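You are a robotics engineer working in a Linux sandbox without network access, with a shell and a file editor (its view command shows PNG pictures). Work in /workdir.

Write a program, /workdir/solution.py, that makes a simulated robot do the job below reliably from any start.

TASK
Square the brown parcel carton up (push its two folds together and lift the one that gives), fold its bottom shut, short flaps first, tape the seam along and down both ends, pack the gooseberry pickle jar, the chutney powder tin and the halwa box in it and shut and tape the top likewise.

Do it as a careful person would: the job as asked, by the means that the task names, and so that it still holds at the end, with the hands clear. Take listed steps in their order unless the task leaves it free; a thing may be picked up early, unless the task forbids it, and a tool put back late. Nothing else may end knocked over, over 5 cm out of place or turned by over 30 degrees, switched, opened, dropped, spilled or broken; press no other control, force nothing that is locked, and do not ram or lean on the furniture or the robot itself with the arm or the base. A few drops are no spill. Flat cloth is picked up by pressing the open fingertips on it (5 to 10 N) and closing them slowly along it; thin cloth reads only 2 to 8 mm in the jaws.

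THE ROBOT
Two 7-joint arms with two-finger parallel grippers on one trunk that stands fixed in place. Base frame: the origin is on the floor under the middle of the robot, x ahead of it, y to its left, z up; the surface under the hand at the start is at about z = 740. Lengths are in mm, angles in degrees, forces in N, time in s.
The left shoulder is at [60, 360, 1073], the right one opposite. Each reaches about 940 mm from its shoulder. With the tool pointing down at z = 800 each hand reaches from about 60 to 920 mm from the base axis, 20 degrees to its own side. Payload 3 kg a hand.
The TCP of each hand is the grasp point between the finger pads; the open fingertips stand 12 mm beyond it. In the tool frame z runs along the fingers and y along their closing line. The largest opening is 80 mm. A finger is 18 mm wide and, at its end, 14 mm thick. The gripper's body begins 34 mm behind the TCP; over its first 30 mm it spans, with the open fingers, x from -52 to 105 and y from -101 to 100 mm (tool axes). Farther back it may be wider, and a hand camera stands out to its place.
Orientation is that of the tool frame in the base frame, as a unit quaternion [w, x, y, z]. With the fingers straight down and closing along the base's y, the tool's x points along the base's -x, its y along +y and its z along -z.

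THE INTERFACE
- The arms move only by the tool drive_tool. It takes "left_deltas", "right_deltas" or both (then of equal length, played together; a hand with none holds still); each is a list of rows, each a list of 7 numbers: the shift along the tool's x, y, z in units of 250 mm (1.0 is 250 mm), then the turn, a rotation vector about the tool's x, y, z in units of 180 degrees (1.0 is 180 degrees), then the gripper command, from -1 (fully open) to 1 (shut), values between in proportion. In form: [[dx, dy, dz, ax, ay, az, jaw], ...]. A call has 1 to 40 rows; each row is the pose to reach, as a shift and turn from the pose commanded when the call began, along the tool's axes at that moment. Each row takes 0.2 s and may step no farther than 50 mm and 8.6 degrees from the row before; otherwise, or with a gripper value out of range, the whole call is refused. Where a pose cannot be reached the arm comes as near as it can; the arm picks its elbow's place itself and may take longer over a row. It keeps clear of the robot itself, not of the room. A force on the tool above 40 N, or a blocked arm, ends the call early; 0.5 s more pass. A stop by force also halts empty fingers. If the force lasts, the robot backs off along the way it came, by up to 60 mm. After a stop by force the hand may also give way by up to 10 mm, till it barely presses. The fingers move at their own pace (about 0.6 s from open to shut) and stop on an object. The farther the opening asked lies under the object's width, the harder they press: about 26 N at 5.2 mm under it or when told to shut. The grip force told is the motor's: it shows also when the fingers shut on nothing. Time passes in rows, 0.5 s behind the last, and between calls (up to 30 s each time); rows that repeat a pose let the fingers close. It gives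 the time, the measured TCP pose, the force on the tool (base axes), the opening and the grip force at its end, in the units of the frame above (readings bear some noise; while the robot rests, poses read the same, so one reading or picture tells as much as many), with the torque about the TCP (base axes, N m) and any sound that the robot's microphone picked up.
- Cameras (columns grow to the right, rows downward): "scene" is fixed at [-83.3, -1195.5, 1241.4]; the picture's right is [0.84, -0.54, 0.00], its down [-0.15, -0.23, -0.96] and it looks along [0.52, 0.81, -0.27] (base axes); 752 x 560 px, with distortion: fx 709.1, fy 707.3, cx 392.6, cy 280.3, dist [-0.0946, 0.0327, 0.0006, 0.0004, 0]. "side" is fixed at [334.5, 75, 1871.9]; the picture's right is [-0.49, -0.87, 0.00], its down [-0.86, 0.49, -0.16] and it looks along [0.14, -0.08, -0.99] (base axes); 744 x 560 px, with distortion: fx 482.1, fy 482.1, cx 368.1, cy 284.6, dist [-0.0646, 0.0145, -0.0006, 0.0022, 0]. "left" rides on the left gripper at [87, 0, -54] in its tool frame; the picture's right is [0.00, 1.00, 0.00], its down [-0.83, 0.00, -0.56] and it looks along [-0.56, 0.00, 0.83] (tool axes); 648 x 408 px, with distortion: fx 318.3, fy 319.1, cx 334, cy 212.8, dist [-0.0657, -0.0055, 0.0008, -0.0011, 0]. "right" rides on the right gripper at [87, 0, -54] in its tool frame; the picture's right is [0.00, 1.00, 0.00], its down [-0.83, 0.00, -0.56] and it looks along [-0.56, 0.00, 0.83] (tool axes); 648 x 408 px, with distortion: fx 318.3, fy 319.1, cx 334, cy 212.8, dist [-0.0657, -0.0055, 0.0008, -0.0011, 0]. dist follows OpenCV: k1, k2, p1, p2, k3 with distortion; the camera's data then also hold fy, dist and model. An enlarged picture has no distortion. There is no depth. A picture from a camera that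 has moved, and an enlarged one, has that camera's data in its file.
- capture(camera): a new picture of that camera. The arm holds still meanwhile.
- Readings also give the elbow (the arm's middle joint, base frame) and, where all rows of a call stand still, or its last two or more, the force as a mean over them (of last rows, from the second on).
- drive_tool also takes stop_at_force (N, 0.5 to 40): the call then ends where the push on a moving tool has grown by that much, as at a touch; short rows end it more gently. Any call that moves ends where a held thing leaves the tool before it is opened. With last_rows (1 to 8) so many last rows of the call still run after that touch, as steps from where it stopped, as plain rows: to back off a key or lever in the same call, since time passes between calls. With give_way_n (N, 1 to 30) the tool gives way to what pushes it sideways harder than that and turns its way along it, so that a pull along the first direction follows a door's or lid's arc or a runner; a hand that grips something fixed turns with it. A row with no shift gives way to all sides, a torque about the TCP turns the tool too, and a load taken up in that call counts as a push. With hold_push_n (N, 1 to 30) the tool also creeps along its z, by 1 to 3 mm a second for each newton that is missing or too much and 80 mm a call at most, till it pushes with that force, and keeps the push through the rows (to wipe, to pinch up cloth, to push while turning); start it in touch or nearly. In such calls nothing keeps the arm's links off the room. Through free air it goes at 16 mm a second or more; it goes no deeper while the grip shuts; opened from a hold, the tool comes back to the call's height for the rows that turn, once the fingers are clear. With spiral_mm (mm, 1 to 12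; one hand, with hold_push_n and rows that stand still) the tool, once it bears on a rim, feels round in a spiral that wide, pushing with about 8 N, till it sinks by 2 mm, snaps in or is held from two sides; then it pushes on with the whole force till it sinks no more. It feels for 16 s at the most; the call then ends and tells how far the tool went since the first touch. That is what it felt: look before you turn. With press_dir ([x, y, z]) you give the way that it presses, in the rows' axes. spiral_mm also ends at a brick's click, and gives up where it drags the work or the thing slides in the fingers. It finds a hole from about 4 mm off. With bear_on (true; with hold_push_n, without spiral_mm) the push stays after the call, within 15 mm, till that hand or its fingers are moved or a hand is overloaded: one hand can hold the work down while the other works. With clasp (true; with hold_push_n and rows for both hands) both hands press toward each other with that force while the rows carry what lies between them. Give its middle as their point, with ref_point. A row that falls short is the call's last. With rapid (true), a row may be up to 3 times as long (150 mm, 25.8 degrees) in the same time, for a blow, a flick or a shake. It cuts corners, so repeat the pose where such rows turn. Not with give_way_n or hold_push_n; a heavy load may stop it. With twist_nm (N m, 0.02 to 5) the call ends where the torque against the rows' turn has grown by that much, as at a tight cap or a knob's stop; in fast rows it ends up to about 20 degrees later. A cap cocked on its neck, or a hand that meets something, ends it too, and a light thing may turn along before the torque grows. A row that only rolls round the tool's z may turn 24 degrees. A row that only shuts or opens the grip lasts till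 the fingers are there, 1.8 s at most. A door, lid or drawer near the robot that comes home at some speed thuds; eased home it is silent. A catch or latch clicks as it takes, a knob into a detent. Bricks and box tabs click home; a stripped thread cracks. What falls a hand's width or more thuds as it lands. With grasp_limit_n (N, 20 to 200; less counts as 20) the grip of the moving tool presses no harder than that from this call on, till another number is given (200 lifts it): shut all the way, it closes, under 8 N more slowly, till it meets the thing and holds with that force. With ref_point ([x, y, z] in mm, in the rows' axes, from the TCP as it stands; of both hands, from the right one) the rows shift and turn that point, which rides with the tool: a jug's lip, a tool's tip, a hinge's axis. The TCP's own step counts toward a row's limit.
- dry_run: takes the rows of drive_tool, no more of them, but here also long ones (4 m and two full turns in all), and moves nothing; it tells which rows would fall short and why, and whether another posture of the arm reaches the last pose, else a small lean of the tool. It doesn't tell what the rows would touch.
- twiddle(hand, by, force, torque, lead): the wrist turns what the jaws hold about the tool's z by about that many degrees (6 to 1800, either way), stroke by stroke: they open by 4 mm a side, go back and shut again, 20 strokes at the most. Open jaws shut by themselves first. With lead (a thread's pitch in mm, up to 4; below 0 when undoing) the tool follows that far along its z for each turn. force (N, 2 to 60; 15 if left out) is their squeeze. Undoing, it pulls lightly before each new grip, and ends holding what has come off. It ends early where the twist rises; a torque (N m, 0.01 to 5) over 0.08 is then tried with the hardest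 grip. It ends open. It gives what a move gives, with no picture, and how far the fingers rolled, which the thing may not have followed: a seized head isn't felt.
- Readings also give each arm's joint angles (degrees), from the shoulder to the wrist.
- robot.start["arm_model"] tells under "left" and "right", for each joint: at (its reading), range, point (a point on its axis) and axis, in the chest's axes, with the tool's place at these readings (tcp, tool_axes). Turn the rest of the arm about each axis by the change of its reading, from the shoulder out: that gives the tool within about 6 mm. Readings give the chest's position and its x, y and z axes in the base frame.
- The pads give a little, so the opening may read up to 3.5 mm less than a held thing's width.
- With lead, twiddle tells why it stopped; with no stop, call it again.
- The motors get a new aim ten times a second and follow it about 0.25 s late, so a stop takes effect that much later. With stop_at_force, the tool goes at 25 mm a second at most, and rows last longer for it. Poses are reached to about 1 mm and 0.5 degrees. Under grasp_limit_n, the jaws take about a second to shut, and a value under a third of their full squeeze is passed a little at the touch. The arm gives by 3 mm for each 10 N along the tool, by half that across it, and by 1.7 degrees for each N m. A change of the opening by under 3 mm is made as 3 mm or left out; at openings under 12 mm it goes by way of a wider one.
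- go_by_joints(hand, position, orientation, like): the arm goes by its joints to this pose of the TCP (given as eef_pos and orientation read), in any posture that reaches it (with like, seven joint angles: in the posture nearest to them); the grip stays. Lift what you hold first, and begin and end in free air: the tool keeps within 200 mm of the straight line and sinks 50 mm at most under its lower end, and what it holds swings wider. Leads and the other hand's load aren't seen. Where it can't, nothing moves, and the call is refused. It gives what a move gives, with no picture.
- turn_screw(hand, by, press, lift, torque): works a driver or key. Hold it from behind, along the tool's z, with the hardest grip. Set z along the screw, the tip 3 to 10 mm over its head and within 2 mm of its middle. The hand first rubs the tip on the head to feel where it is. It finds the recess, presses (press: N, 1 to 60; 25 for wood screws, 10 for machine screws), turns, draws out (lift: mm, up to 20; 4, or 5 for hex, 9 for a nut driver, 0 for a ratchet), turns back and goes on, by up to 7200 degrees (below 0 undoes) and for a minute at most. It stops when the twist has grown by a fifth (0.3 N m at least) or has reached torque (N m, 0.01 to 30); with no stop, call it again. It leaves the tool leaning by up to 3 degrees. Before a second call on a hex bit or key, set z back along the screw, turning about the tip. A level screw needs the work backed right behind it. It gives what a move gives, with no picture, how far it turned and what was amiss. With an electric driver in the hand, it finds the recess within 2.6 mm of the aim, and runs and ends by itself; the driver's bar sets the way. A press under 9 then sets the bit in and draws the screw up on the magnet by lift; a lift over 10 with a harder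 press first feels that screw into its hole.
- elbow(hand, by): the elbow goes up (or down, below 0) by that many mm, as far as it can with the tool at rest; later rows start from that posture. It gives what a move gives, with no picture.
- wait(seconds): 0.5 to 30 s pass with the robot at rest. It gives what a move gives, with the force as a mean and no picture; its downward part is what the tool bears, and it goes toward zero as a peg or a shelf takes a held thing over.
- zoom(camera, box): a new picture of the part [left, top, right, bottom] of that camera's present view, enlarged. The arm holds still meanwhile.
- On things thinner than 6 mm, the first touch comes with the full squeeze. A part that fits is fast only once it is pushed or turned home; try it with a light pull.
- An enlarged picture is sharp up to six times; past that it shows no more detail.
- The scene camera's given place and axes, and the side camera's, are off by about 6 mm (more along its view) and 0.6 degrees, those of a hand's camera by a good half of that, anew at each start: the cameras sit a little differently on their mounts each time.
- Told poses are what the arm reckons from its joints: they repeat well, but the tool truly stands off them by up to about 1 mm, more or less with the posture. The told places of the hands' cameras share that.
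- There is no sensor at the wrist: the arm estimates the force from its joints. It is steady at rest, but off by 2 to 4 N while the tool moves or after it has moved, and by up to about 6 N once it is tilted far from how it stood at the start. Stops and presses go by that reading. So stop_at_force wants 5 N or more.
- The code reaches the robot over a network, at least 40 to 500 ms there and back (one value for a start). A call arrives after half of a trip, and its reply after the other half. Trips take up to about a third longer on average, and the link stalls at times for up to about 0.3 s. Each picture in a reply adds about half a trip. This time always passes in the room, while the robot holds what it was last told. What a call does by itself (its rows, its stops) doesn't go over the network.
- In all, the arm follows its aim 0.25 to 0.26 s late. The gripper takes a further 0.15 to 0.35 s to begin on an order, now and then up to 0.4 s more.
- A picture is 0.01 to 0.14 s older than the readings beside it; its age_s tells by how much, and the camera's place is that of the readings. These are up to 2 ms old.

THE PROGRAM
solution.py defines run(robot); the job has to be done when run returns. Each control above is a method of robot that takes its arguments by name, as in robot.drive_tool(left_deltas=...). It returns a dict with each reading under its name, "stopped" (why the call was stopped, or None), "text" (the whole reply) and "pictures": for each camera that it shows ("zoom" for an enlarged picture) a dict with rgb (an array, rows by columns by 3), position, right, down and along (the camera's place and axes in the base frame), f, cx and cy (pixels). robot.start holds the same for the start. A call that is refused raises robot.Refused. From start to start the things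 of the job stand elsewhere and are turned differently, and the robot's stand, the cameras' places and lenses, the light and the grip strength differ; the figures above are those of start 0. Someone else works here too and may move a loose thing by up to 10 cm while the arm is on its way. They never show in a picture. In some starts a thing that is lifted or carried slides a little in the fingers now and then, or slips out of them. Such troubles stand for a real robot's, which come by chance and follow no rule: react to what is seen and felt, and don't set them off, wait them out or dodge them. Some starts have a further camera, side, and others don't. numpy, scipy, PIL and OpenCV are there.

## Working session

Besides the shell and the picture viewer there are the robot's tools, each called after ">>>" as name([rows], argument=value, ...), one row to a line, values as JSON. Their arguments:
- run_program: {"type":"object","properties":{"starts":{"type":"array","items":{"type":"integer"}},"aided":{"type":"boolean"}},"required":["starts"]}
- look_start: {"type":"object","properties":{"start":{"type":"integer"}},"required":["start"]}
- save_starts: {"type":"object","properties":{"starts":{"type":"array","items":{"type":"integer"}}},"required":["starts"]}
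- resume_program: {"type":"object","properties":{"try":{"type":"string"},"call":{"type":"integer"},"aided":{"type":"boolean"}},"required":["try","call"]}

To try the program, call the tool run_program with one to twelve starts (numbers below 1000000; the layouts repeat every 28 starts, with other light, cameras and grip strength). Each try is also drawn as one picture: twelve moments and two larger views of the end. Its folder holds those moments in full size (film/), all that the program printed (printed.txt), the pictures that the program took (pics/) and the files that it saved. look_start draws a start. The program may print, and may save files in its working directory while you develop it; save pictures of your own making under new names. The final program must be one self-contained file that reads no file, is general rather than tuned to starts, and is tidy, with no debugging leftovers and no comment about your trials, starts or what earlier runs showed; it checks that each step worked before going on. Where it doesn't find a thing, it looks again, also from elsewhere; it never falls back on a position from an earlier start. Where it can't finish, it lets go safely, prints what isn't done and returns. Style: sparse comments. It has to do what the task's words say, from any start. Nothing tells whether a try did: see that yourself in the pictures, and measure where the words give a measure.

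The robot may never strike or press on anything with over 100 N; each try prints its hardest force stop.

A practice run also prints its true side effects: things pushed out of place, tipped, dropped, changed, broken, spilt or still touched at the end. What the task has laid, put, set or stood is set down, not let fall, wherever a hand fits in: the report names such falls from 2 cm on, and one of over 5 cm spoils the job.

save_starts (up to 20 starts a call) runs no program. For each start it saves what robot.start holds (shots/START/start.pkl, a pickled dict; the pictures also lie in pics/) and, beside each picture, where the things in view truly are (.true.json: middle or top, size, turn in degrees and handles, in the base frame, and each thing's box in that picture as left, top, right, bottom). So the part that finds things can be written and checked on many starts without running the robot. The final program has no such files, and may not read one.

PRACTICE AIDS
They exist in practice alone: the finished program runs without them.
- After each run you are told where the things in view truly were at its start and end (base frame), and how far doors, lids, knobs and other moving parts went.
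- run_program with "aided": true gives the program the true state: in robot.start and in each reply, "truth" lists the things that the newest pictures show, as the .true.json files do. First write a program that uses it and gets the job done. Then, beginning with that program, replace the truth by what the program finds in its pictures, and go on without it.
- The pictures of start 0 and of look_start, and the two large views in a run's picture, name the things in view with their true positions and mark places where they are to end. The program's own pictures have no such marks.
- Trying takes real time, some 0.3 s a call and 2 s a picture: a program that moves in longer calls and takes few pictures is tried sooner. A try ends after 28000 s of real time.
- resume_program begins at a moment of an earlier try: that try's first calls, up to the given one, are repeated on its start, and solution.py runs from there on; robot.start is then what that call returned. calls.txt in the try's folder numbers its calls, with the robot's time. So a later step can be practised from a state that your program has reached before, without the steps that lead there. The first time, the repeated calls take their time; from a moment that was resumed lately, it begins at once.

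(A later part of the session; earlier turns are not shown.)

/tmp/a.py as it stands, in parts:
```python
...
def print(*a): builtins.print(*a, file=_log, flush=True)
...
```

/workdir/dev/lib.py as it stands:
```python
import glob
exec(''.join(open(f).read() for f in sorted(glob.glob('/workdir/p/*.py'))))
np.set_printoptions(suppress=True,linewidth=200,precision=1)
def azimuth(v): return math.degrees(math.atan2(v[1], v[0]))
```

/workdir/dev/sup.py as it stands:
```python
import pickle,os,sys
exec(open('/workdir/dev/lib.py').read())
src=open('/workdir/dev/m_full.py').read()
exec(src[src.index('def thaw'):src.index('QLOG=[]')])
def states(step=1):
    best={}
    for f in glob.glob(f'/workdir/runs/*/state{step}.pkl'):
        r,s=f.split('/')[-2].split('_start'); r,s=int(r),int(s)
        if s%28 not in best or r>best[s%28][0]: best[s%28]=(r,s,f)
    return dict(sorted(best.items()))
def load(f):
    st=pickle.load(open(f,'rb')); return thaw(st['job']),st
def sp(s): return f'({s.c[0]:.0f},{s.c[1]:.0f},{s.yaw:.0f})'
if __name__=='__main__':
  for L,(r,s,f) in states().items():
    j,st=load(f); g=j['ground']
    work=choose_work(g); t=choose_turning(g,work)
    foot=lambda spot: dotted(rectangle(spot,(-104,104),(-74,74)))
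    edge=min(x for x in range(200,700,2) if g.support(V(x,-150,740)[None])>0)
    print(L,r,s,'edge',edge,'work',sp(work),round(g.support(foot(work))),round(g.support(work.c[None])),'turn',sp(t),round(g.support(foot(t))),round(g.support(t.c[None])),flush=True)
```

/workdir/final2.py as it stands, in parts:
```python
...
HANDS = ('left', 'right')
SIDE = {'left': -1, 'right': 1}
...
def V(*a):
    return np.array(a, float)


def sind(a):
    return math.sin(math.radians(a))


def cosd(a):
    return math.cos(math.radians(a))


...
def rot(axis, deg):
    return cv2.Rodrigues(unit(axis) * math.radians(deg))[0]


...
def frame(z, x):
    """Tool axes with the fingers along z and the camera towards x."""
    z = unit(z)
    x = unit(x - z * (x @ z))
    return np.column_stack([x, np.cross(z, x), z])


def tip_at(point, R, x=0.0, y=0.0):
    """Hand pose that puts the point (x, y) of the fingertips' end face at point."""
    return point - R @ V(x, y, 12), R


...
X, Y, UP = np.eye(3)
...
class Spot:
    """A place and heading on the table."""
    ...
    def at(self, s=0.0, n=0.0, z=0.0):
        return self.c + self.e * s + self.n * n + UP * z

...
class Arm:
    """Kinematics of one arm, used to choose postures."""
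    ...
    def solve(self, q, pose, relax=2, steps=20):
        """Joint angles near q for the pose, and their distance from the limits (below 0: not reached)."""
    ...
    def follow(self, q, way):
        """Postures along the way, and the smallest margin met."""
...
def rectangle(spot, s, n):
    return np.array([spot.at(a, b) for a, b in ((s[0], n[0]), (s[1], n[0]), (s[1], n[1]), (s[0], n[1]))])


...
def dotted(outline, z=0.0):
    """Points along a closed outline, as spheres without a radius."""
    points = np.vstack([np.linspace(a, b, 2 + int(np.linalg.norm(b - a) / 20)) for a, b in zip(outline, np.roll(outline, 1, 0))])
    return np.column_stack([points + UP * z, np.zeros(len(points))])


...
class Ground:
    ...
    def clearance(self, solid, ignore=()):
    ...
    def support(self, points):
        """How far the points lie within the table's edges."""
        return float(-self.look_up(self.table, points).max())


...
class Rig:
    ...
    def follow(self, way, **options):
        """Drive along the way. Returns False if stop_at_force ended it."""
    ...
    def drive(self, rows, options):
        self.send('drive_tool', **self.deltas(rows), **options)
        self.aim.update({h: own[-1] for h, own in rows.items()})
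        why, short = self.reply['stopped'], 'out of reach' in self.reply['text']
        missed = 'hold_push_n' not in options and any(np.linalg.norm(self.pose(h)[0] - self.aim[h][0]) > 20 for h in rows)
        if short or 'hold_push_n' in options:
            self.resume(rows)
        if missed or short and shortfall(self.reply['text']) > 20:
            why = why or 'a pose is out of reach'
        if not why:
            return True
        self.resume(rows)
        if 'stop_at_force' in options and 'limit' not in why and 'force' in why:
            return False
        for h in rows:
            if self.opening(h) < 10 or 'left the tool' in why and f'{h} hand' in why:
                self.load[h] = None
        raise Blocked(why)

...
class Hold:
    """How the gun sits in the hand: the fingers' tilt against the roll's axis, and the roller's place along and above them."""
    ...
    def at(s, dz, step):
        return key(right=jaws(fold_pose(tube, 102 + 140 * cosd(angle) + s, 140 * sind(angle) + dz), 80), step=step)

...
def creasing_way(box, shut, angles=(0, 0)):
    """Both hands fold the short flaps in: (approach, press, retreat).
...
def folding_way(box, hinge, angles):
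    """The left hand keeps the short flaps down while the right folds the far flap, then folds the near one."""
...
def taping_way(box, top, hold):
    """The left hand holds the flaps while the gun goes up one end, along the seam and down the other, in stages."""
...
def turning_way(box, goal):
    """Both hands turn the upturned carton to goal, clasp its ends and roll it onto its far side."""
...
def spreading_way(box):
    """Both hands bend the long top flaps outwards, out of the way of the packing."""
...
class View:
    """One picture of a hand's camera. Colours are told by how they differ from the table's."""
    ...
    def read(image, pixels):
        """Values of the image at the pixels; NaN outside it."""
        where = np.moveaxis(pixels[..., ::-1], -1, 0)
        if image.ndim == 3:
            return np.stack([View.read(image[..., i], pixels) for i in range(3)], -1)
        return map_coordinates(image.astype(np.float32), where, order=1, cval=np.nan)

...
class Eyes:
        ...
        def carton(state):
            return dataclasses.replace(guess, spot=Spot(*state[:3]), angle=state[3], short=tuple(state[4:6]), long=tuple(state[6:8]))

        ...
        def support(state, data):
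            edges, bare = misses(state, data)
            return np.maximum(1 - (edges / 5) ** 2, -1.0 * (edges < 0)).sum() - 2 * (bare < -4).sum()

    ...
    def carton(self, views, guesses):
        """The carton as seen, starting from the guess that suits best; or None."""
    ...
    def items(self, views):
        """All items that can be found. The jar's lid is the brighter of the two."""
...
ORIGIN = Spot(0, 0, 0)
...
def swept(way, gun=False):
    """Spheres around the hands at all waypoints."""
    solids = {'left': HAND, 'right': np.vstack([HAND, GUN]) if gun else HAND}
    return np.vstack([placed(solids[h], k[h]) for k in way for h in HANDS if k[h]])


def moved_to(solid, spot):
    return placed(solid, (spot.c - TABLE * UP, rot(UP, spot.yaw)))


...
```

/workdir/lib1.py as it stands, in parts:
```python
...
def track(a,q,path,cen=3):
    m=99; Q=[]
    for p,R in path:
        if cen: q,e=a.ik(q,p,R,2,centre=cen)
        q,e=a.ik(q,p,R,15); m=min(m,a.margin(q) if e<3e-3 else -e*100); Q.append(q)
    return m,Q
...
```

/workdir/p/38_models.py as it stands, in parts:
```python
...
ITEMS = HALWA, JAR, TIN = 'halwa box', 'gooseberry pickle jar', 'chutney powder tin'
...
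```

```bash
cd /workdir; cat > dev/sup2.py <<'EOF'
exec(open('/workdir/dev/sup.py').read().split("if __name__")[0])
j,st=load(states()[int(sys.argv[1])][2]); ground=j['ground']
foot = dotted(rectangle(ORIGIN, (-104, 104), (-74, 74)))
skewed = dotted(np.array([ORIGIN.at(s * 102 + n * 26, n * 68) for s, n in ((-1, -1), (1, -1), (1, 1), (-1, 1))]))
column = np.vstack([foot, skewed]) - V(0, 0, 100, 0)
parts=dict(spread=swept(spreading_way(ORIGIN)), turn=swept(turning_way(ORIGIN, Spot(40, 0, 32))),tape=swept(sum(taping_way(ORIGIN, 174, Hold()).values(), []), gun=True))
late = np.vstack([swept(sum(creasing_way(ORIGIN, True), [])), swept(folding_way(ORIGIN, 99, (-58, -58))),swept(sum(taping_way(ORIGIN, 106, Hold()).values(), []), gun=True)])
for x,y in ((550,-170),(560,-160),(570,-150),(580,-140),(590,-130),(570,-170),(590,-170),(580,-160),(590,-150)):
    spot=Spot(x,y,np.interp(x, [460, 500, 550, 590], [238, 232, 228, 226]))
    print(sp(spot),round(math.hypot(x,y-400)),{k:round(ground.clearance(moved_to(v,spot),['gun'])) for k,v in parts.items()},'late',round(ground.clearance(moved_to(late,spot),['gun',*ITEMS])),'col',round(ground.clearance(moved_to(column,spot))),{k:round(ground.clearance(moved_to(column,spot),[o for o in ground.things if o!=k])) for k in ground.things},'sup',round(ground.support(moved_to(foot,spot))))
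import matplotlib
EOF
export OMP_NUM_THREADS=1; python3 dev/sup2.py 26 2>&1 | grep -v -i "trace\|import\|File\|Module"; sed -n 1,98p p/38_models.py
```

```text
(550,-170,228) 792 {'spread': 103, 'turn': -6, 'tape': 59} late 42 col 7 {'gun': 252, 'halwa box': 196, 'gooseberry pickle jar': 42, 'chutney powder tin': 125, 'low': 7, 'tall': 262, 'high': 262} sup -68
(560,-160,228) 792 {'spread': 91, 'turn': -7, 'tape': 55} late 40 col -9 {'gun': 253, 'halwa box': 182, 'gooseberry pickle jar': 28, 'chutney powder tin': 111, 'low': -9, 'tall': 252, 'high': 252} sup -56
(570,-150,227) 792 {'spread': 81, 'turn': -18, 'tape': 52} late 37 col -21 {'gun': 257, 'halwa box': 171, 'gooseberry pickle jar': 14, 'chutney powder tin': 97, 'low': -21, 'tall': 238, 'high': 238} sup -48
(580,-140,226) 792 {'spread': 74, 'turn': -30, 'tape': 54} late 36 col -35 {'gun': 257, 'halwa box': 158, 'gooseberry pickle jar': -6, 'chutney powder tin': 82, 'low': -35, 'tall': 229, 'high': 229} sup -36
(590,-130,226) 793 {'spread': 66, 'turn': -30, 'tape': 48} late 36 col -45 {'gun': 261, 'halwa box': 141, 'gooseberry pickle jar': -16, 'chutney powder tin': 69, 'low': -45, 'tall': 215, 'high': 215} sup -28
(570,-170,227) 806 {'spread': 86, 'turn': -7, 'tape': 63} late 44 col -9 {'gun': 241, 'halwa box': 185, 'gooseberry pickle jar': 30, 'chutney powder tin': 108, 'low': -9, 'tall': 242, 'high': 242} sup -48
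(590,-170,226) 820 {'spread': 75, 'turn': -7, 'tape': 77} late 48 col -1 {'gun': 230, 'halwa box': 169, 'gooseberry pickle jar': 28, 'chutney powder tin': 89, 'low': -1, 'tall': 223, 'high': 223} sup -28
(580,-160,226) 806 {'spread': 78, 'turn': -10, 'tape': 64} late 41 col -19 {'gun': 241, 'halwa box': 171, 'gooseberry pickle jar': 16, 'chutney powder tin': 92, 'low': -19, 'tall': 233, 'high': 233} sup -36
(590,-150,226) 807 {'spread': 68, 'turn': -26, 'tape': 61} late 39 col -25 {'gun': 245, 'halwa box': 157, 'gooseberry pickle jar': 8, 'chutney powder tin': 78, 'low': -25, 'tall': 219, 'high': 219} sup -28


# ---------------------------------------------------------------- the things

@dataclasses.dataclass
class Carton:
    """spot is the middle of the lowest wall while the carton lies, and of its footprint once it stands.

    angle is that of its corners. short and long tell how far each of the near (or upper) flaps is folded in;
    the flaps of the other end are either straight or shut.
    """
    spot: Spot
    angle: float = 2.0
    standing: bool = False
    shut: bool = False
    short: tuple = (0, 0)
    long: tuple = (0, 0)

    @property
    def foot(self):
        return 53 if self.shut else 121

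    @property
    def hinge(self):
        return 99 if self.shut else 168

    def middle(self):
        return self.spot if self.standing else self.spot.moved(70 * cosd(self.angle))

    def panels(self):
        """Middles, axes and half sizes of the walls and flaps."""
        rise = V(cosd(self.angle), 0, sind(self.angle))
        core, aside = 70 * rise + 3.3 * UP, np.cross(Y, rise)
        found = []
        for middle, across, inward, width, depth, fold in (
                (core - 70 * rise, X, UP, 100, 51, self.long[0]), (core + 70 * rise, X, -UP, 100, 51, self.long[1]),
                (core - 100 * X, rise, aside, 70, 47, self.short[0]), (core + 100 * X, rise, -aside, 70, 47, self.short[1])):
            middle = middle - 1.7 * inward
            found.append((middle, (across, Y, inward), (width, 50, 1.7)))
            for end, bent in ((-Y, fold), (Y, 90 * self.shut)):
                along = end * cosd(bent) + inward * sind(bent)
                found.append((middle + end * depth + along * 35, (across, along, np.cross(across, along)), (width - 2, 35, 1.7)))
        middles, axes, halves = (np.array(part, float) for part in zip(*found))
        turn = rot(UP, self.spot.yaw)
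        if self.standing:
            middles, turn = middles - core - Y * self.foot, turn @ rot(-X, 90)
        return self.spot.c + middles @ turn.T, axes @ turn.T, halves


@dataclasses.dataclass
class Item:
    """A thing as it is seen. The top of a fallen item points along spot.e."""
    spot: Spot
    top: float
    fallen: bool = False


def disc(radius, s=0.0, n=0.0, z=0.0, count=24):
    """Points on a circle, each with its outward normal."""
    normals = np.array([heading(a) for a in np.arange(count) * 360 / count])
    return np.hstack([V(s, n, z) + radius * normals, normals])


def oblong(half_s, half_n, s=0.0, n=0.0, z=0.0):
    """Points on a rectangle's sides, each with its outward normal."""
    return np.array([(*(V(s, n, z) + sign * normal * out + along * t), *(sign * normal))
                     for normal, out, along, half in ((X, half_s, Y, half_n), (Y, half_n, X, half_s)) for sign in (-1, 1)
                     for t in np.linspace(5 - half, half - 5, int(half / 3))])


def hoops(places):
    """Points across the upper side of a fallen jar or tin, at these places along it."""
    return np.array([(s, 27 * sind(a), 31 + 27 * cosd(a)) for s in places for a in range(-40, 41, 10)])


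@dataclasses.dataclass
class Kind:
    """bands tells where red bands run round a jar or tin, from its middle towards its lid."""
    colour: str
    rim: np.ndarray
    height: float
    width: float
    yaws: tuple = (0,)
    bands: tuple = ()

    def outline(self, spot):
        return cv2.convexHull((self.rim[:, :3] @ rot(UP, spot.yaw).T + spot.c)[:, :2].astype(np.float32))[:, 0]


ITEMS = HALWA, JAR, TIN = 'halwa box', 'gooseberry pickle jar', 'chutney powder tin'
KINDS = {HALWA: Kind('orange', oblong(40, 20), 60, 40, tuple(range(0, 180, 10))),
         JAR: Kind('yellow', disc(26), 68, 54, bands=(14,)), TIN: Kind('yellow', disc(27.5), 70, 55, bands=(19, -29))}
BOARD, FLOOR = 8, 7  # heights of the board that the items come on, and of the carton's floor
# The rim of the gun's blue parts, points on its roll and points that are not blue. A fallen gun shows its plate.
GUN_LOOKS = {False: (np.vstack([disc(37.5, 36.5, 11.3, 54), oblong(63, 11.5, -90, -17.2, 43)]),
                     disc(45, 36.5, 11.3, 54), np.empty((0, 3))),
             True: (np.vstack([disc(37.5, 36.5, -11.3, 52, 48)[30:43], oblong(57, 11.5, -96, 17.2, 41)]),
                    disc(45, 36.5, -11.3, 52)[14:23], disc(15, 36, 0, 56))}
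```

View /workdir/runs/125_start133/film.png

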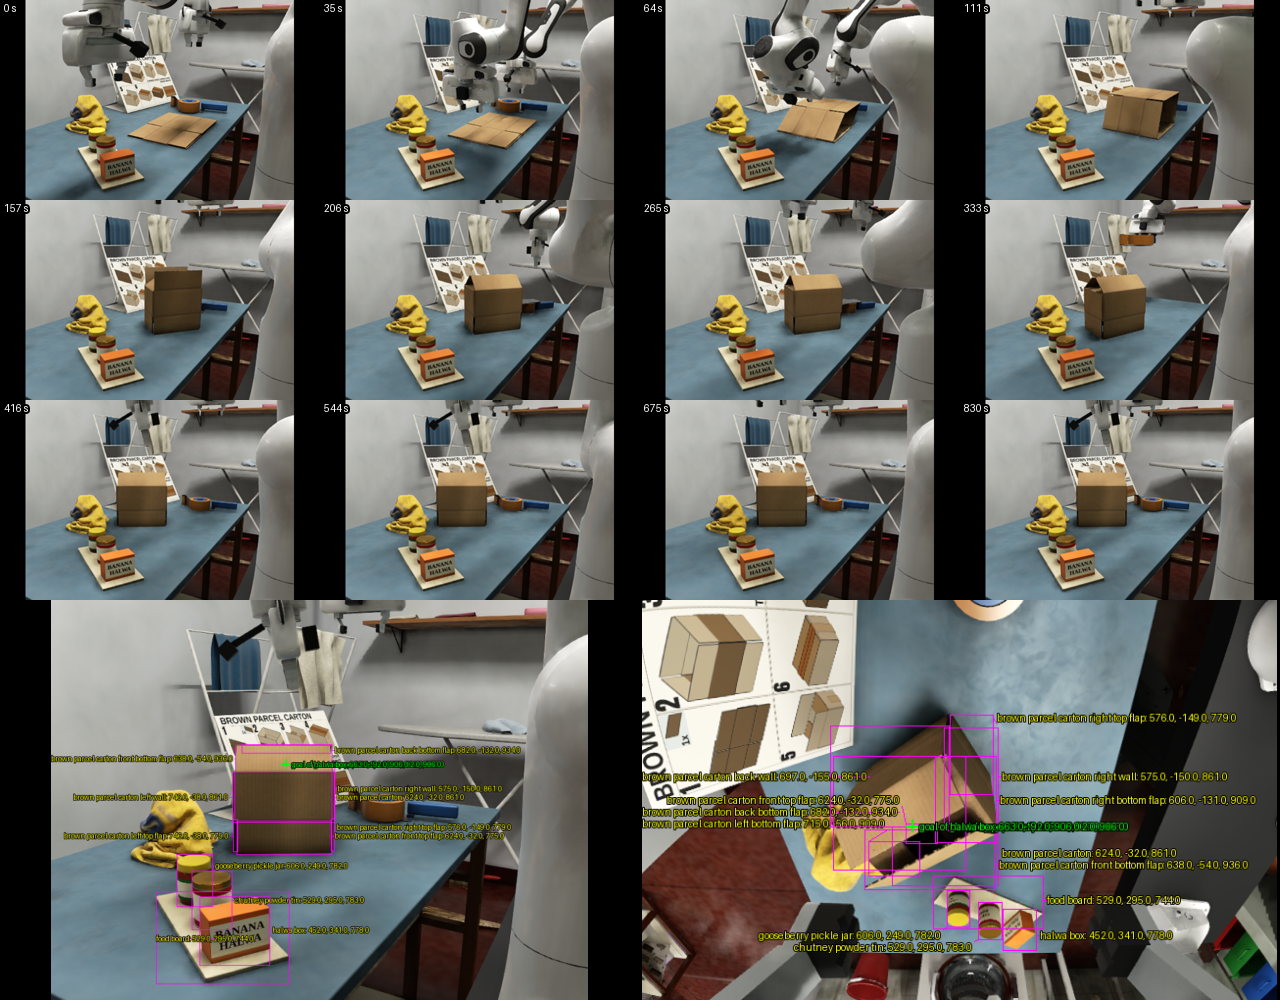

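```bash
cd /workdir; awk '$2>200 && $2<440' runs/125_start133/calls.txt | tr '\n' ';' | sed 's/ s / /g; s/drive_tool/dr/g; s/capture/cap/g'; echo; ls runs/125_start133/pics/*.png | xargs -n1 basename | tr '\n' ' '; cat runs/125_start133/pics/$(ls runs/125_start133/pics | grep json | sed -n 30p)
```

```text
83 200.2 dr;84 202.2 dr;85 202.9 dr;86 203.1 dry_run;87 205.5 dr;88 206.6 wait;89 206.7 cap;90 206.9 dry_run;91 209.7 dr;92 210.7 wait;93 210.8 cap;94 211.0 dry_run;95 214.3 dr;96 215.4 wait;97 215.5 cap;98 215.6 cap;99 215.7 dry_run;100 217.3 dr;101 218.3 wait;102 218.4 cap;103 218.5 cap;104 220.9 dry_run;105 223.9 dr;106 224.9 wait;107 225.0 cap;108 228.2 dry_run;109 233.9 dr;110 235.5 dr;111 238.3 dr;112 240.1 dr;113 241.7 dr;114 243.7 dr;115 245.2 dr;116 245.3 dry_run;117 251.6 dr;118 252.7 wait;119 252.7 cap;120 252.9 dry_run;121 255.5 dr;122 256.6 wait;123 256.6 cap;124 256.8 cap;125 256.9 dry_run;126 258.3 dr;127 259.3 wait;128 259.4 cap;129 259.6 cap;130 264.9 dry_run;131 267.9 dr;132 268.9 wait;133 269.0 cap;134 272.3 dry_run;135 278.1 dr;136 279.6 dr;137 282.4 dr;138 283.8 dr;139 289.2 dr;140 290.9 dr;141 291.7 dr;142 291.8 dry_run;143 297.9 dr;144 299.0 wait;145 299.1 cap;146 299.3 dry_run;147 301.8 dr;148 302.9 wait;149 303.0 cap;150 303.1 cap;151 303.2 dry_run;152 304.8 dr;153 305.9 wait;154 305.9 cap;155 306.0 cap;156 307.3 dry_run;157 311.1 dr;158 312.1 wait;159 312.2 cap;160 313.9 dr;161 316.7 dr;162 320.4 dr;163 324.3 dr;164 330.4 go_by_joints;165 332.6 go_by_joints;166 337.8 go_by_joints;167 337.9 dry_run;168 339.7 dr;169 340.7 wait;170 340.9 cap;171 350.0 dr;172 353.8 dr;173 357.8 dr;174 358.5 dr;175 359.7 dr;176 360.7 dr;177 361.8 dr;178 362.9 dr;179 364.1 dr;180 365.1 dr;181 366.2 dr;182 368.2 dr;183 369.6 dr;184 373.9 dr;185 374.0 dry_run;186 377.5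 dr;187 380.4 dr;188 382.8 dr;189 387.0 dr;190 387.1 dry_run;191 393.2 dr;192 394.3 wait;193 394.4 cap;194 394.5 cap;195 396.2 dry_run;196 399.6 go_by_joints;197 401.0 go_by_joints;198 401.1 dry_run;199 403.8 go_by_joints;200 405.2 go_by_joints;201 405.3 dry_run;202 407.9 go_by_joints;203 408.0 dry_run;204 409.9 go_by_joints;205 410.0 dry_run;206 412.0 go_by_joints;207 412.1 dry_run;208 413.9 dr;209 414.6 dr;210 415.7 wait;211 415.8 cap;212 415.9 cap;213 416.1 dry_run;214 416.7 dry_run;215 417.4 dry_run;216 418.1 dry_run;217 418.8 dry_run;218 419.5 dry_run;219 421.1 dr;220 421.9 dr;221 422.0 dry_run;222 425.3 dr;223 426.4 wait;224 426.4 cap;225 426.5 cap;226 428.0 dry_run;227 431.6 dr;228 432.7 wait;229 432.7 cap;230 434.6 dr;231 437.4 dr;
000_left.png 000_right.png 000_scene.png 000_side.png 003_left.png 004_right.png 008_left.png 009_right.png 012_left.png 013_right.png 018_left.png 019_right.png 032_left.png 033_right.png 046_left.png 047_right.png 057_left.png 058_right.png 067_left.png 068_right.png 082_left.png 083_right.png 093_left.png 094_right.png 098_right.png 110_right.png 114_right.png 118_left.png 119_right.png 124_left.png 125_right.png 129_right.png 143_right.png 147_left.png 148_right.png 152_left.png 153_right.png 158_right.png 172_right.png 176_left.png 177_right.png 181_left.png 182_right.png 186_right.png 199_left.png 225_left.png 226_right.png 244_left.png 245_right.png 257_left.png 258_right.png 262_right.png 279_left.png 280_right.png 295_left.png 296_right.png 309_left.png 310_right.png 314_right.png 330_left.png 331_right.png 348_left.png 349_right.png 361_left.png 362_right.png 366_right.png 382_left.png 383_right.png 399_left.png 400_right.png 412_left.png 413_right.png 417_right.png 433_left.png 434_right.png 450_left.png 451_right.png 463_left.png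 464_right.png 468_right.png 484_left.png 485_right.png 501_left.png 502_right.png 514_left.png 515_right.png 519_right.png 535_left.png 536_right.png 552_left.png 553_right.png {"position": [333.4, 209.9, 1213.9], "right": [0.0062, 1.0, 0.0067], "down": [0.8265, -0.0089, 0.5629], "along": [0.5629, 0.002, -0.8265], "f": 318.3, "cx": 334.0, "cy": 212.8, "fy": 319.1, "dist": [-0.0657, -0.0055, 0.0008, -0.0011, 0], "model": "radial", "age_s": 0.031}
```

```bash
cd /workdir; python3 -c "
from PIL import Image
d='runs/125_start133/pics/'
n=['176_left','181_left','186_right','199_left','225_left','226_right']
im=Image.new('RGB',(648*2,408*3))
for i,k in enumerate(n): im.paste(Image.open(d+k+'.png'),(648*(i%2),408*(i//2)))
im.save('/tmp/a.png')
"; sed -n 303,322p p/40_eyes.py
```

```text
    @staticmethod
    def hold(view, pose):
        """How the gun sits in the hand at this pose, from the outline of its handle; or None."""
        def misses(state):
            roller, axes = Hold(*state).place(pose)
            handle = (roller + axes @ V(-233.5, 33, 0))[None], axes.T[None], V(57, 5.3, 8)[None]
            return miss_distance(view.origin, rays, handle) - 6

        blue = opened(view.masks['blue'], 5).astype(np.uint8)
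        rays = view.sights(np.argwhere(blue > cv2.erode(blue, None))[:, ::-1]) @ view.axes.T
        state = first = V(*dataclasses.astuple(Hold()))
        rays = rays[misses(first) < 25]
        for scale in (8, 3, 1):
            state = least_squares(lambda s: np.r_[misses(s), 0.3 * (s - first)], state, loss='cauchy', f_scale=scale).x
        print('hold', state, (abs(misses(state)) < 1.5).sum(), len(rays))  #dev
        if (abs(misses(state)) < 1.5).sum() < max(100, 0.45 * len(rays)):
            return None
        state[1] -= np.clip(state[1] - first[1], -3, 3)
        return Hold(*state)
```

View /tmp/a.png

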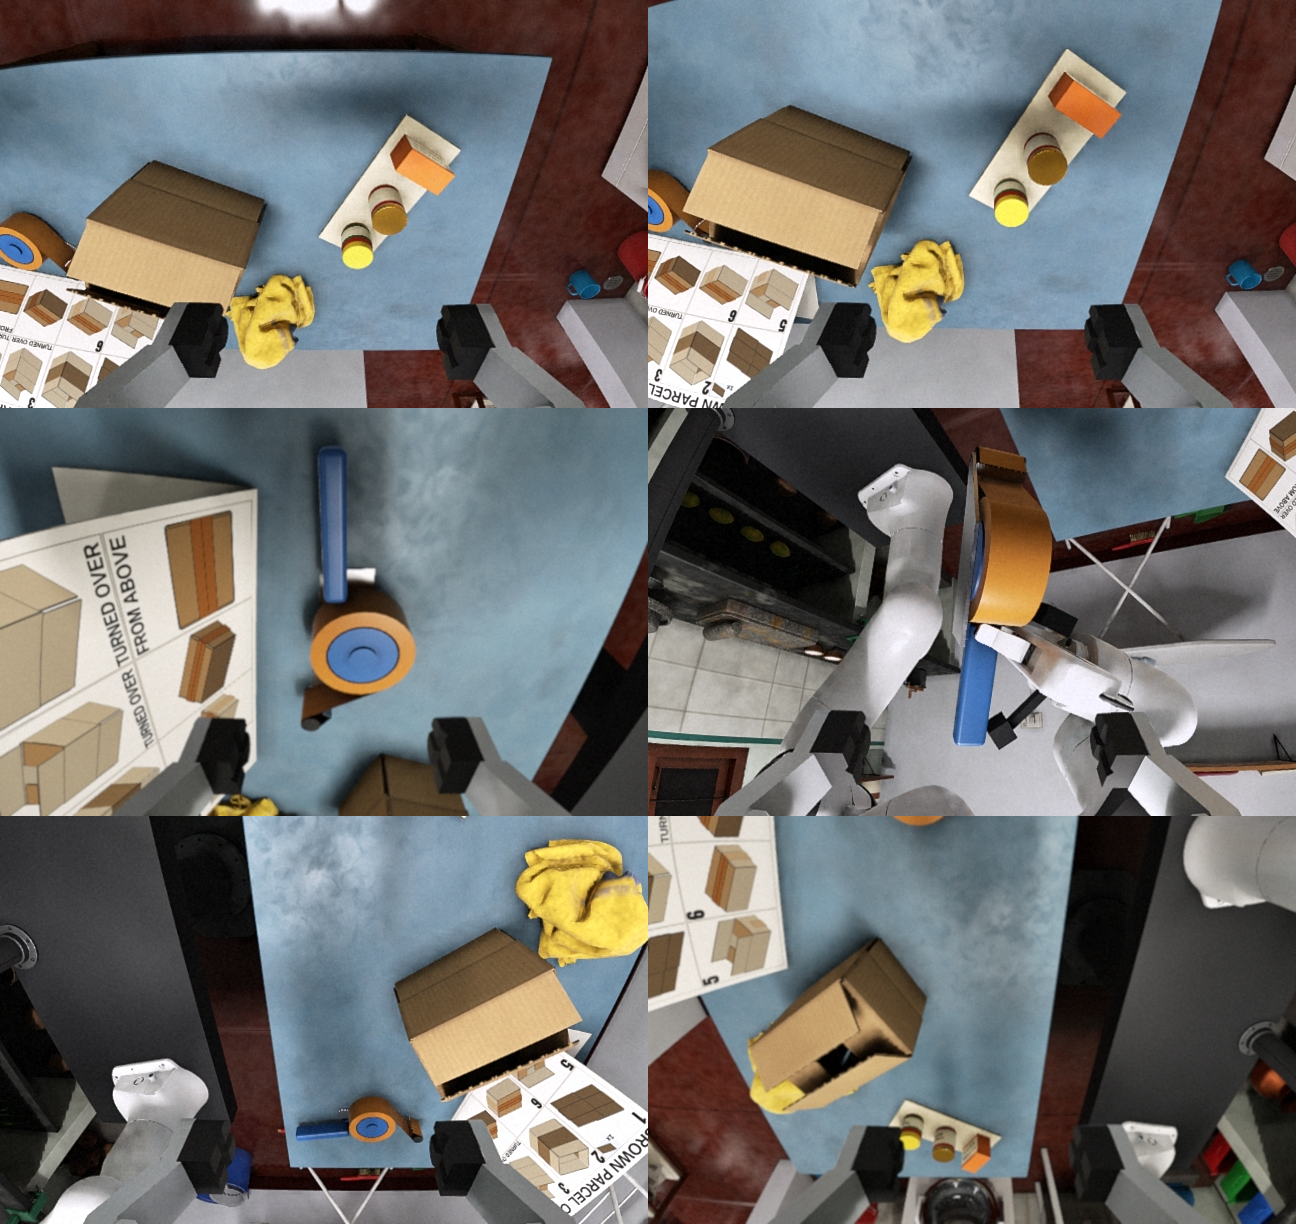

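```bash
cd /workdir; python3 -c "
from PIL import Image
d='runs/125_start133/pics/'
n=['098_right','110_right','118_left','119_right','124_left','129_right','147_left','148_right','152_left','158_right','172_right','177_right']
im=Image.new('RGB',(432*3,272*4))
for i,k in enumerate(n): im.paste(Image.open(d+k+'.png').resize((432,272)),(432*(i%3),272*(i//3)))
im.save('/tmp/a.png')
"; sed -n 70,90p runs/125_start133/calls.txt | tr '\n' ';'
```

```text
70 179.6 s drive_tool;71 179.7 s dry_run;72 182.3 s drive_tool;73 183.3 s wait;74 183.4 s capture;75 183.5 s capture;76 184.4 s dry_run;77 188.0 s drive_tool;78 189.1 s wait;79 189.1 s capture;80 190.6 s drive_tool;81 193.5 s drive_tool;82 197.5 s drive_tool;83 200.2 s drive_tool;84 202.2 s drive_tool;85 202.9 s drive_tool;86 203.1 s dry_run;87 205.5 s drive_tool;88 206.6 s wait;89 206.7 s capture;90 206.9 s dry_run;
```

View /tmp/a.png

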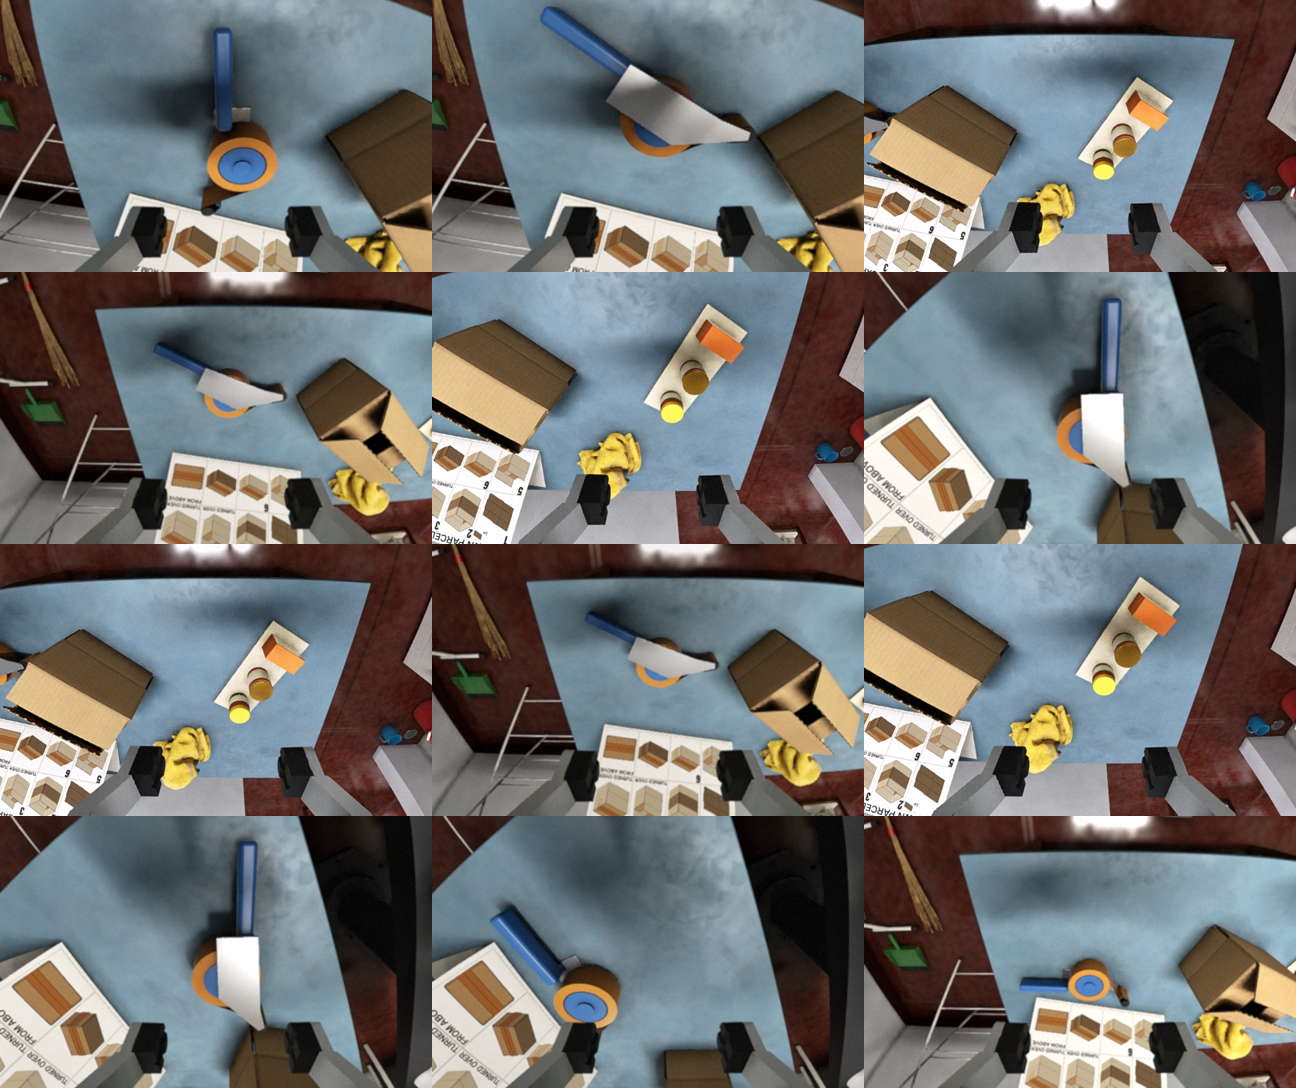

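```bash
cd /workdir; cat > dev/sup3.py <<'EOF'
exec(open('/workdir/dev/sup.py').read().split("if __name__")[0])
import json
from PIL import Image
j,st=load('/workdir/runs/126_start133/state6.pkl')
def view(n):
    p=json.load(open(f'/workdir/runs/125_start133/pics/{n}.json')); p['rgb']=np.array(Image.open(f'/workdir/runs/125_start133/pics/{n}.png').convert('RGB')); h=n.split('_')[1]
    return View(h,p,st['mounts'][h])
eyes=Eyes(None,None); c=j['carton']
for ns in (('093_left','094_right'),('118_left','119_right','124_left','125_right'),('147_left','148_right','152_left','153_right'),('176_left','177_right','181_left','182_right'),('225_left','226_right')):
    f=eyes.carton([view(n) for n in ns],[c]); print(ns[0],f and sp(f.spot)); c=f or c
arms={h:Arm(st['start'],h) for h in HANDS}
rig=object.__new__(Rig); rig.arms=arms
def best(h,track):
    arm=arms[h]; out=-99
    seeds = V(0, 0, 20, 120, 0, 70, -20) + np.random.default_rng(1).normal(size=(10, 7)) * V(40, 35, 40, 20, 60, 25, 90)
    for s in seeds:
        q,m=arm.solve(np.clip(s,arm.low,arm.high),track[0],relax=25,steps=40)
        out=max(out,m if m<0 else arm.follow(q,track)[1])
    return out
def pose(box,side,slope,back,z,out=0):
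    up=rot(box.e,back)@UP
    return tip_at(box.at(side*(103.5+out),0,z),frame(-side*box.e*cosd(slope)-up*sind(slope),up),9)
for slope,back in ((48,0),(48,40),(60,0),(60,25),(60,45),(75,35)):
    print(slope,back)
    for y in (-170,-90):
      for yaw in (205,228,250):
        print('  ',y,yaw,[tuple(round(best(h,[pose(Spot(x,y,yaw),SIDE[h],slope,back,z,o) for z,o in ((268,35),(148,20),(148,0))])) for h in HANDS) for x in (560,600,640,680)],flush=True)
EOF
export OMP_NUM_THREADS=1; time python3 dev/sup3.py
```

```text
093_left (519,-102,231)
118_left (521,-102,230)
147_left (521,-102,230)
176_left (564,-34,246)
225_left (661,-94,213)
48 0
   -170 205 [(-99, 6), (-99, 10), (-99, 17), (-99, 21)]
   -170 228 [(35, 11), (-2, 18), (-85, 25), (-99, 32)]
   -170 250 [(50, 26), (49, 33), (47, 40), (36, 48)]
   -90 205 [(-99, 15), (-99, 17), (-99, 20), (-99, 22)]
   -90 228 [(47, 14), (29, 21), (-22, 27), (-99, 34)]
   -90 250 [(56, 26), (55, 32), (54, 39), (45, 47)]
48 40
   -170 205 [(24, 11), (-9, 17), (-99, 23), (-99, 28)]
   -170 228 [(58, 4), (52, 7), (45, 9), (29, 12)]
   -170 250 [(58, 20), (63, 25), (59, 32), (54, 37)]
   -90 205 [(39, 12), (14, 18), (-64, 25), (-99, 31)]
   -90 228 [(62, 6), (56, 10), (50, 11), (40, 13)]
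   -90 250 [(51, 14), (59, 18), (64, 22), (59, 27)]
60 0
   -170 205 [(-99, 8), (-99, 15), (-99, 21), (-99, 27)]
   -170 228 [(39, 14), (15, 20), (-46, 27), (-99, 26)]
   -170 250 [(39, 26), (40, 32), (39, 39), (33, 38)]
   -90 205 [(-45, 14), (-99, 20), (-99, 25), (-99, 32)]
   -90 228 [(51, 16), (36, 23), (-2, 30), (-91, 36)]
   -90 250 [(47, 26), (47, 33), (47, 32), (44, 31)]
60 25
   -170 205 [(25, 7), (-9, 13), (-99, 19), (-99, 26)]
   -170 228 [(60, 9), (54, 16), (42, 20), (21, 21)]
   -170 250 [(60, 18), (63, 25), (60, 31), (55, 38)]
   -90 205 [(42, 14), (20, 19), (-15, 25), (-99, 31)]
   -90 228 [(65, 15), (60, 18), (51, 22), (37, 28)]
   -90 250 [(53, 20), (61, 26), (66, 32), (60, 39)]
60 45
   -170 205 [(46, 8), (30, 14), (-7, 20), (-26, 27)]
   -170 228 [(62, 13), (57, 12), (51, 16), (44, 19)]
   -170 250 [(43, 15), (50, 17), (55, 20), (56, 20)]
   -90 205 [(53, 17), (43, 22), (23, 27), (-16, 33)]
   -90 228 [(65, 20), (62, 25), (56, 30), (50, 31)]
   -90 250 [(46, 14), (51, 16), (57, 18), (61, 21)]
75 35
   -170 205 [(53, 16), (41, 22), (19, 28), (-13, 33)]
   -170 228 [(59, 10), (57, 17), (54, 23), (47, 30)]
   -170 250 [(35, 16), (41, 19), (46, 18), (52, 16)]
   -90 205 [(60, 25), (52, 30), (39, 35), (11, 41)]
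   -90 228 [(62, 16), (63, 22), (59, 28), (54, 36)]
   -90 250 [(40, 19), (44, 24), (48, 21), (53, 23)]
real	0m22.788s
user	0m22.605s
sys	0m0.116s
```

```bash
cd /workdir; cat dev/ed.py; cat >> dev/sup3.py <<'EOF'
EOF
cat > dev/sup4.py <<'EOF'
exec(open('/workdir/dev/sup3.py').read().split("def view")[0])
exec("arms="+open('/workdir/dev/sup3.py').read().split("arms=",1)[1].split("def pose")[0])
def pose(box,side,slope,back,z,out=0):
    up=rot(box.e,back)@UP
    return tip_at(box.at(side*(103.5+out),0,z),frame(-side*box.e*cosd(slope)-up*sind(slope),-up),-9)
for slope,back in ((60,25),(60,35),(60,45)):
    print(slope,back)
    for y in (-170,-90,-20):
      for yaw in (205,228,250):
        print('  ',y,yaw,[tuple(round(best(h,[pose(Spot(x,y,yaw),SIDE[h],slope,back,z,o) for z,o in ((268,35),(148,20),(148,0))])) for h in HANDS) for x in (480,520,560,600,640,680)],flush=True)
EOF
export OMP_NUM_THREADS=1; time python3 dev/sup4.py
```

```text
def sub(f,old,new):
    f='/workdir/'+f; s=open(f).read(); assert old in s,(f,old); open(f,'w').write(s.replace(old,new))
def cut(f,a,b,new):
    s=open('/workdir/'+f).read(); i=s.index(a); j=s.index(b,i+1) if b else len(s); open('/workdir/'+f,'w').write(s[:i]+new+s[j:])
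60 25
   -170 205 [(54, -11), (44, 2), (25, 8), (-8, 14), (-88, 20), (-75, 27)]
   -170 228 [(59, -24), (62, 2), (60, 9), (54, 16), (42, 23), (21, 30)]
   -170 250 [(48, 5), (54, 12), (61, 18), (64, 25), (60, 31), (55, 39)]
   -90 205 [(57, 6), (54, 11), (42, 16), (21, 21), (-11, 27), (-99, 33)]
   -90 228 [(53, 0), (60, 7), (63, 13), (57, 20), (51, 27), (37, 34)]
   -90 250 [(39, 7), (47, 13), (53, 20), (60, 27), (63, 34), (61, 41)]
   -20 205 [(54, 16), (52, 20), (50, 24), (34, 29), (-3, 34), (-91, 40)]
   -20 228 [(48, 8), (53, 13), (56, 19), (60, 25), (55, 32), (44, 38)]
   -20 250 [(34, 12), (41, 18), (48, 24), (55, 31), (58, 37), (62, 44)]
60 35
   -170 205 [(52, -8), (49, 2), (39, 8), (15, 14), (-12, 20), (-99, 27)]
   -170 228 [(47, 1), (51, 7), (55, 15), (52, 16), (50, 23), (37, 30)]
   -170 250 [(39, 2), (40, 10), (39, 18), (49, 25), (51, 32), (56, 38)]
   -90 205 [(48, 8), (46, 12), (48, 17), (35, 22), (-2, 27), (-45, 33)]
   -90 228 [(43, -4), (48, 14), (47, 19), (53, 26), (52, 27), (46, 35)]
   -90 250 [(36, 7), (36, 13), (39, 21), (42, 27), (44, 31), (49, 35)]
   -20 205 [(50, 19), (45, 22), (43, 26), (43, 30), (23, 35), (-9, 41)]
   -20 228 [(32, 7), (48, 13), (52, 18), (44, 24), (50, 31), (50, 38)]
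   -20 250 [(30, 14), (35, 17), (36, 25), (35, 29), (43, 32), (51, 36)]
60 45
   -170 205 [(38, -5), (42, 3), (42, 8), (30, 13), (-6, 20), (-83, 27)]
   -170 228 [(30, 2), (34, 6), (40, 7), (46, 13), (46, 21), (43, 22)]
   -170 250 [(27, 3), (30, 10), (30, 14), (30, 15), (28, 16), (32, 19)]
   -90 205 [(45, 10), (36, 14), (36, 18), (41, 23), (23, 28), (-9, 33)]
   -90 228 [(27, 9), (38, 14), (38, 19), (33, 21), (41, 30), (44, 31)]
   -90 250 [(28, 4), (29, 10), (31, 14), (32, 16), (30, 17), (32, 18)]
   -20 205 [(35, 22), (40, 24), (33, 28), (34, 32), (33, 36), (-4, 42)]
   -20 228 [(33, 7), (30, 11), (43, 17), (35, 26), (32, 32), (39, 38)]
   -20 250 [(26, 8), (30, 15), (33, 15), (30, 16), (29, 18), (31, 20)]
real	0m18.546s
user	0m18.285s
sys	0m0.130s
```

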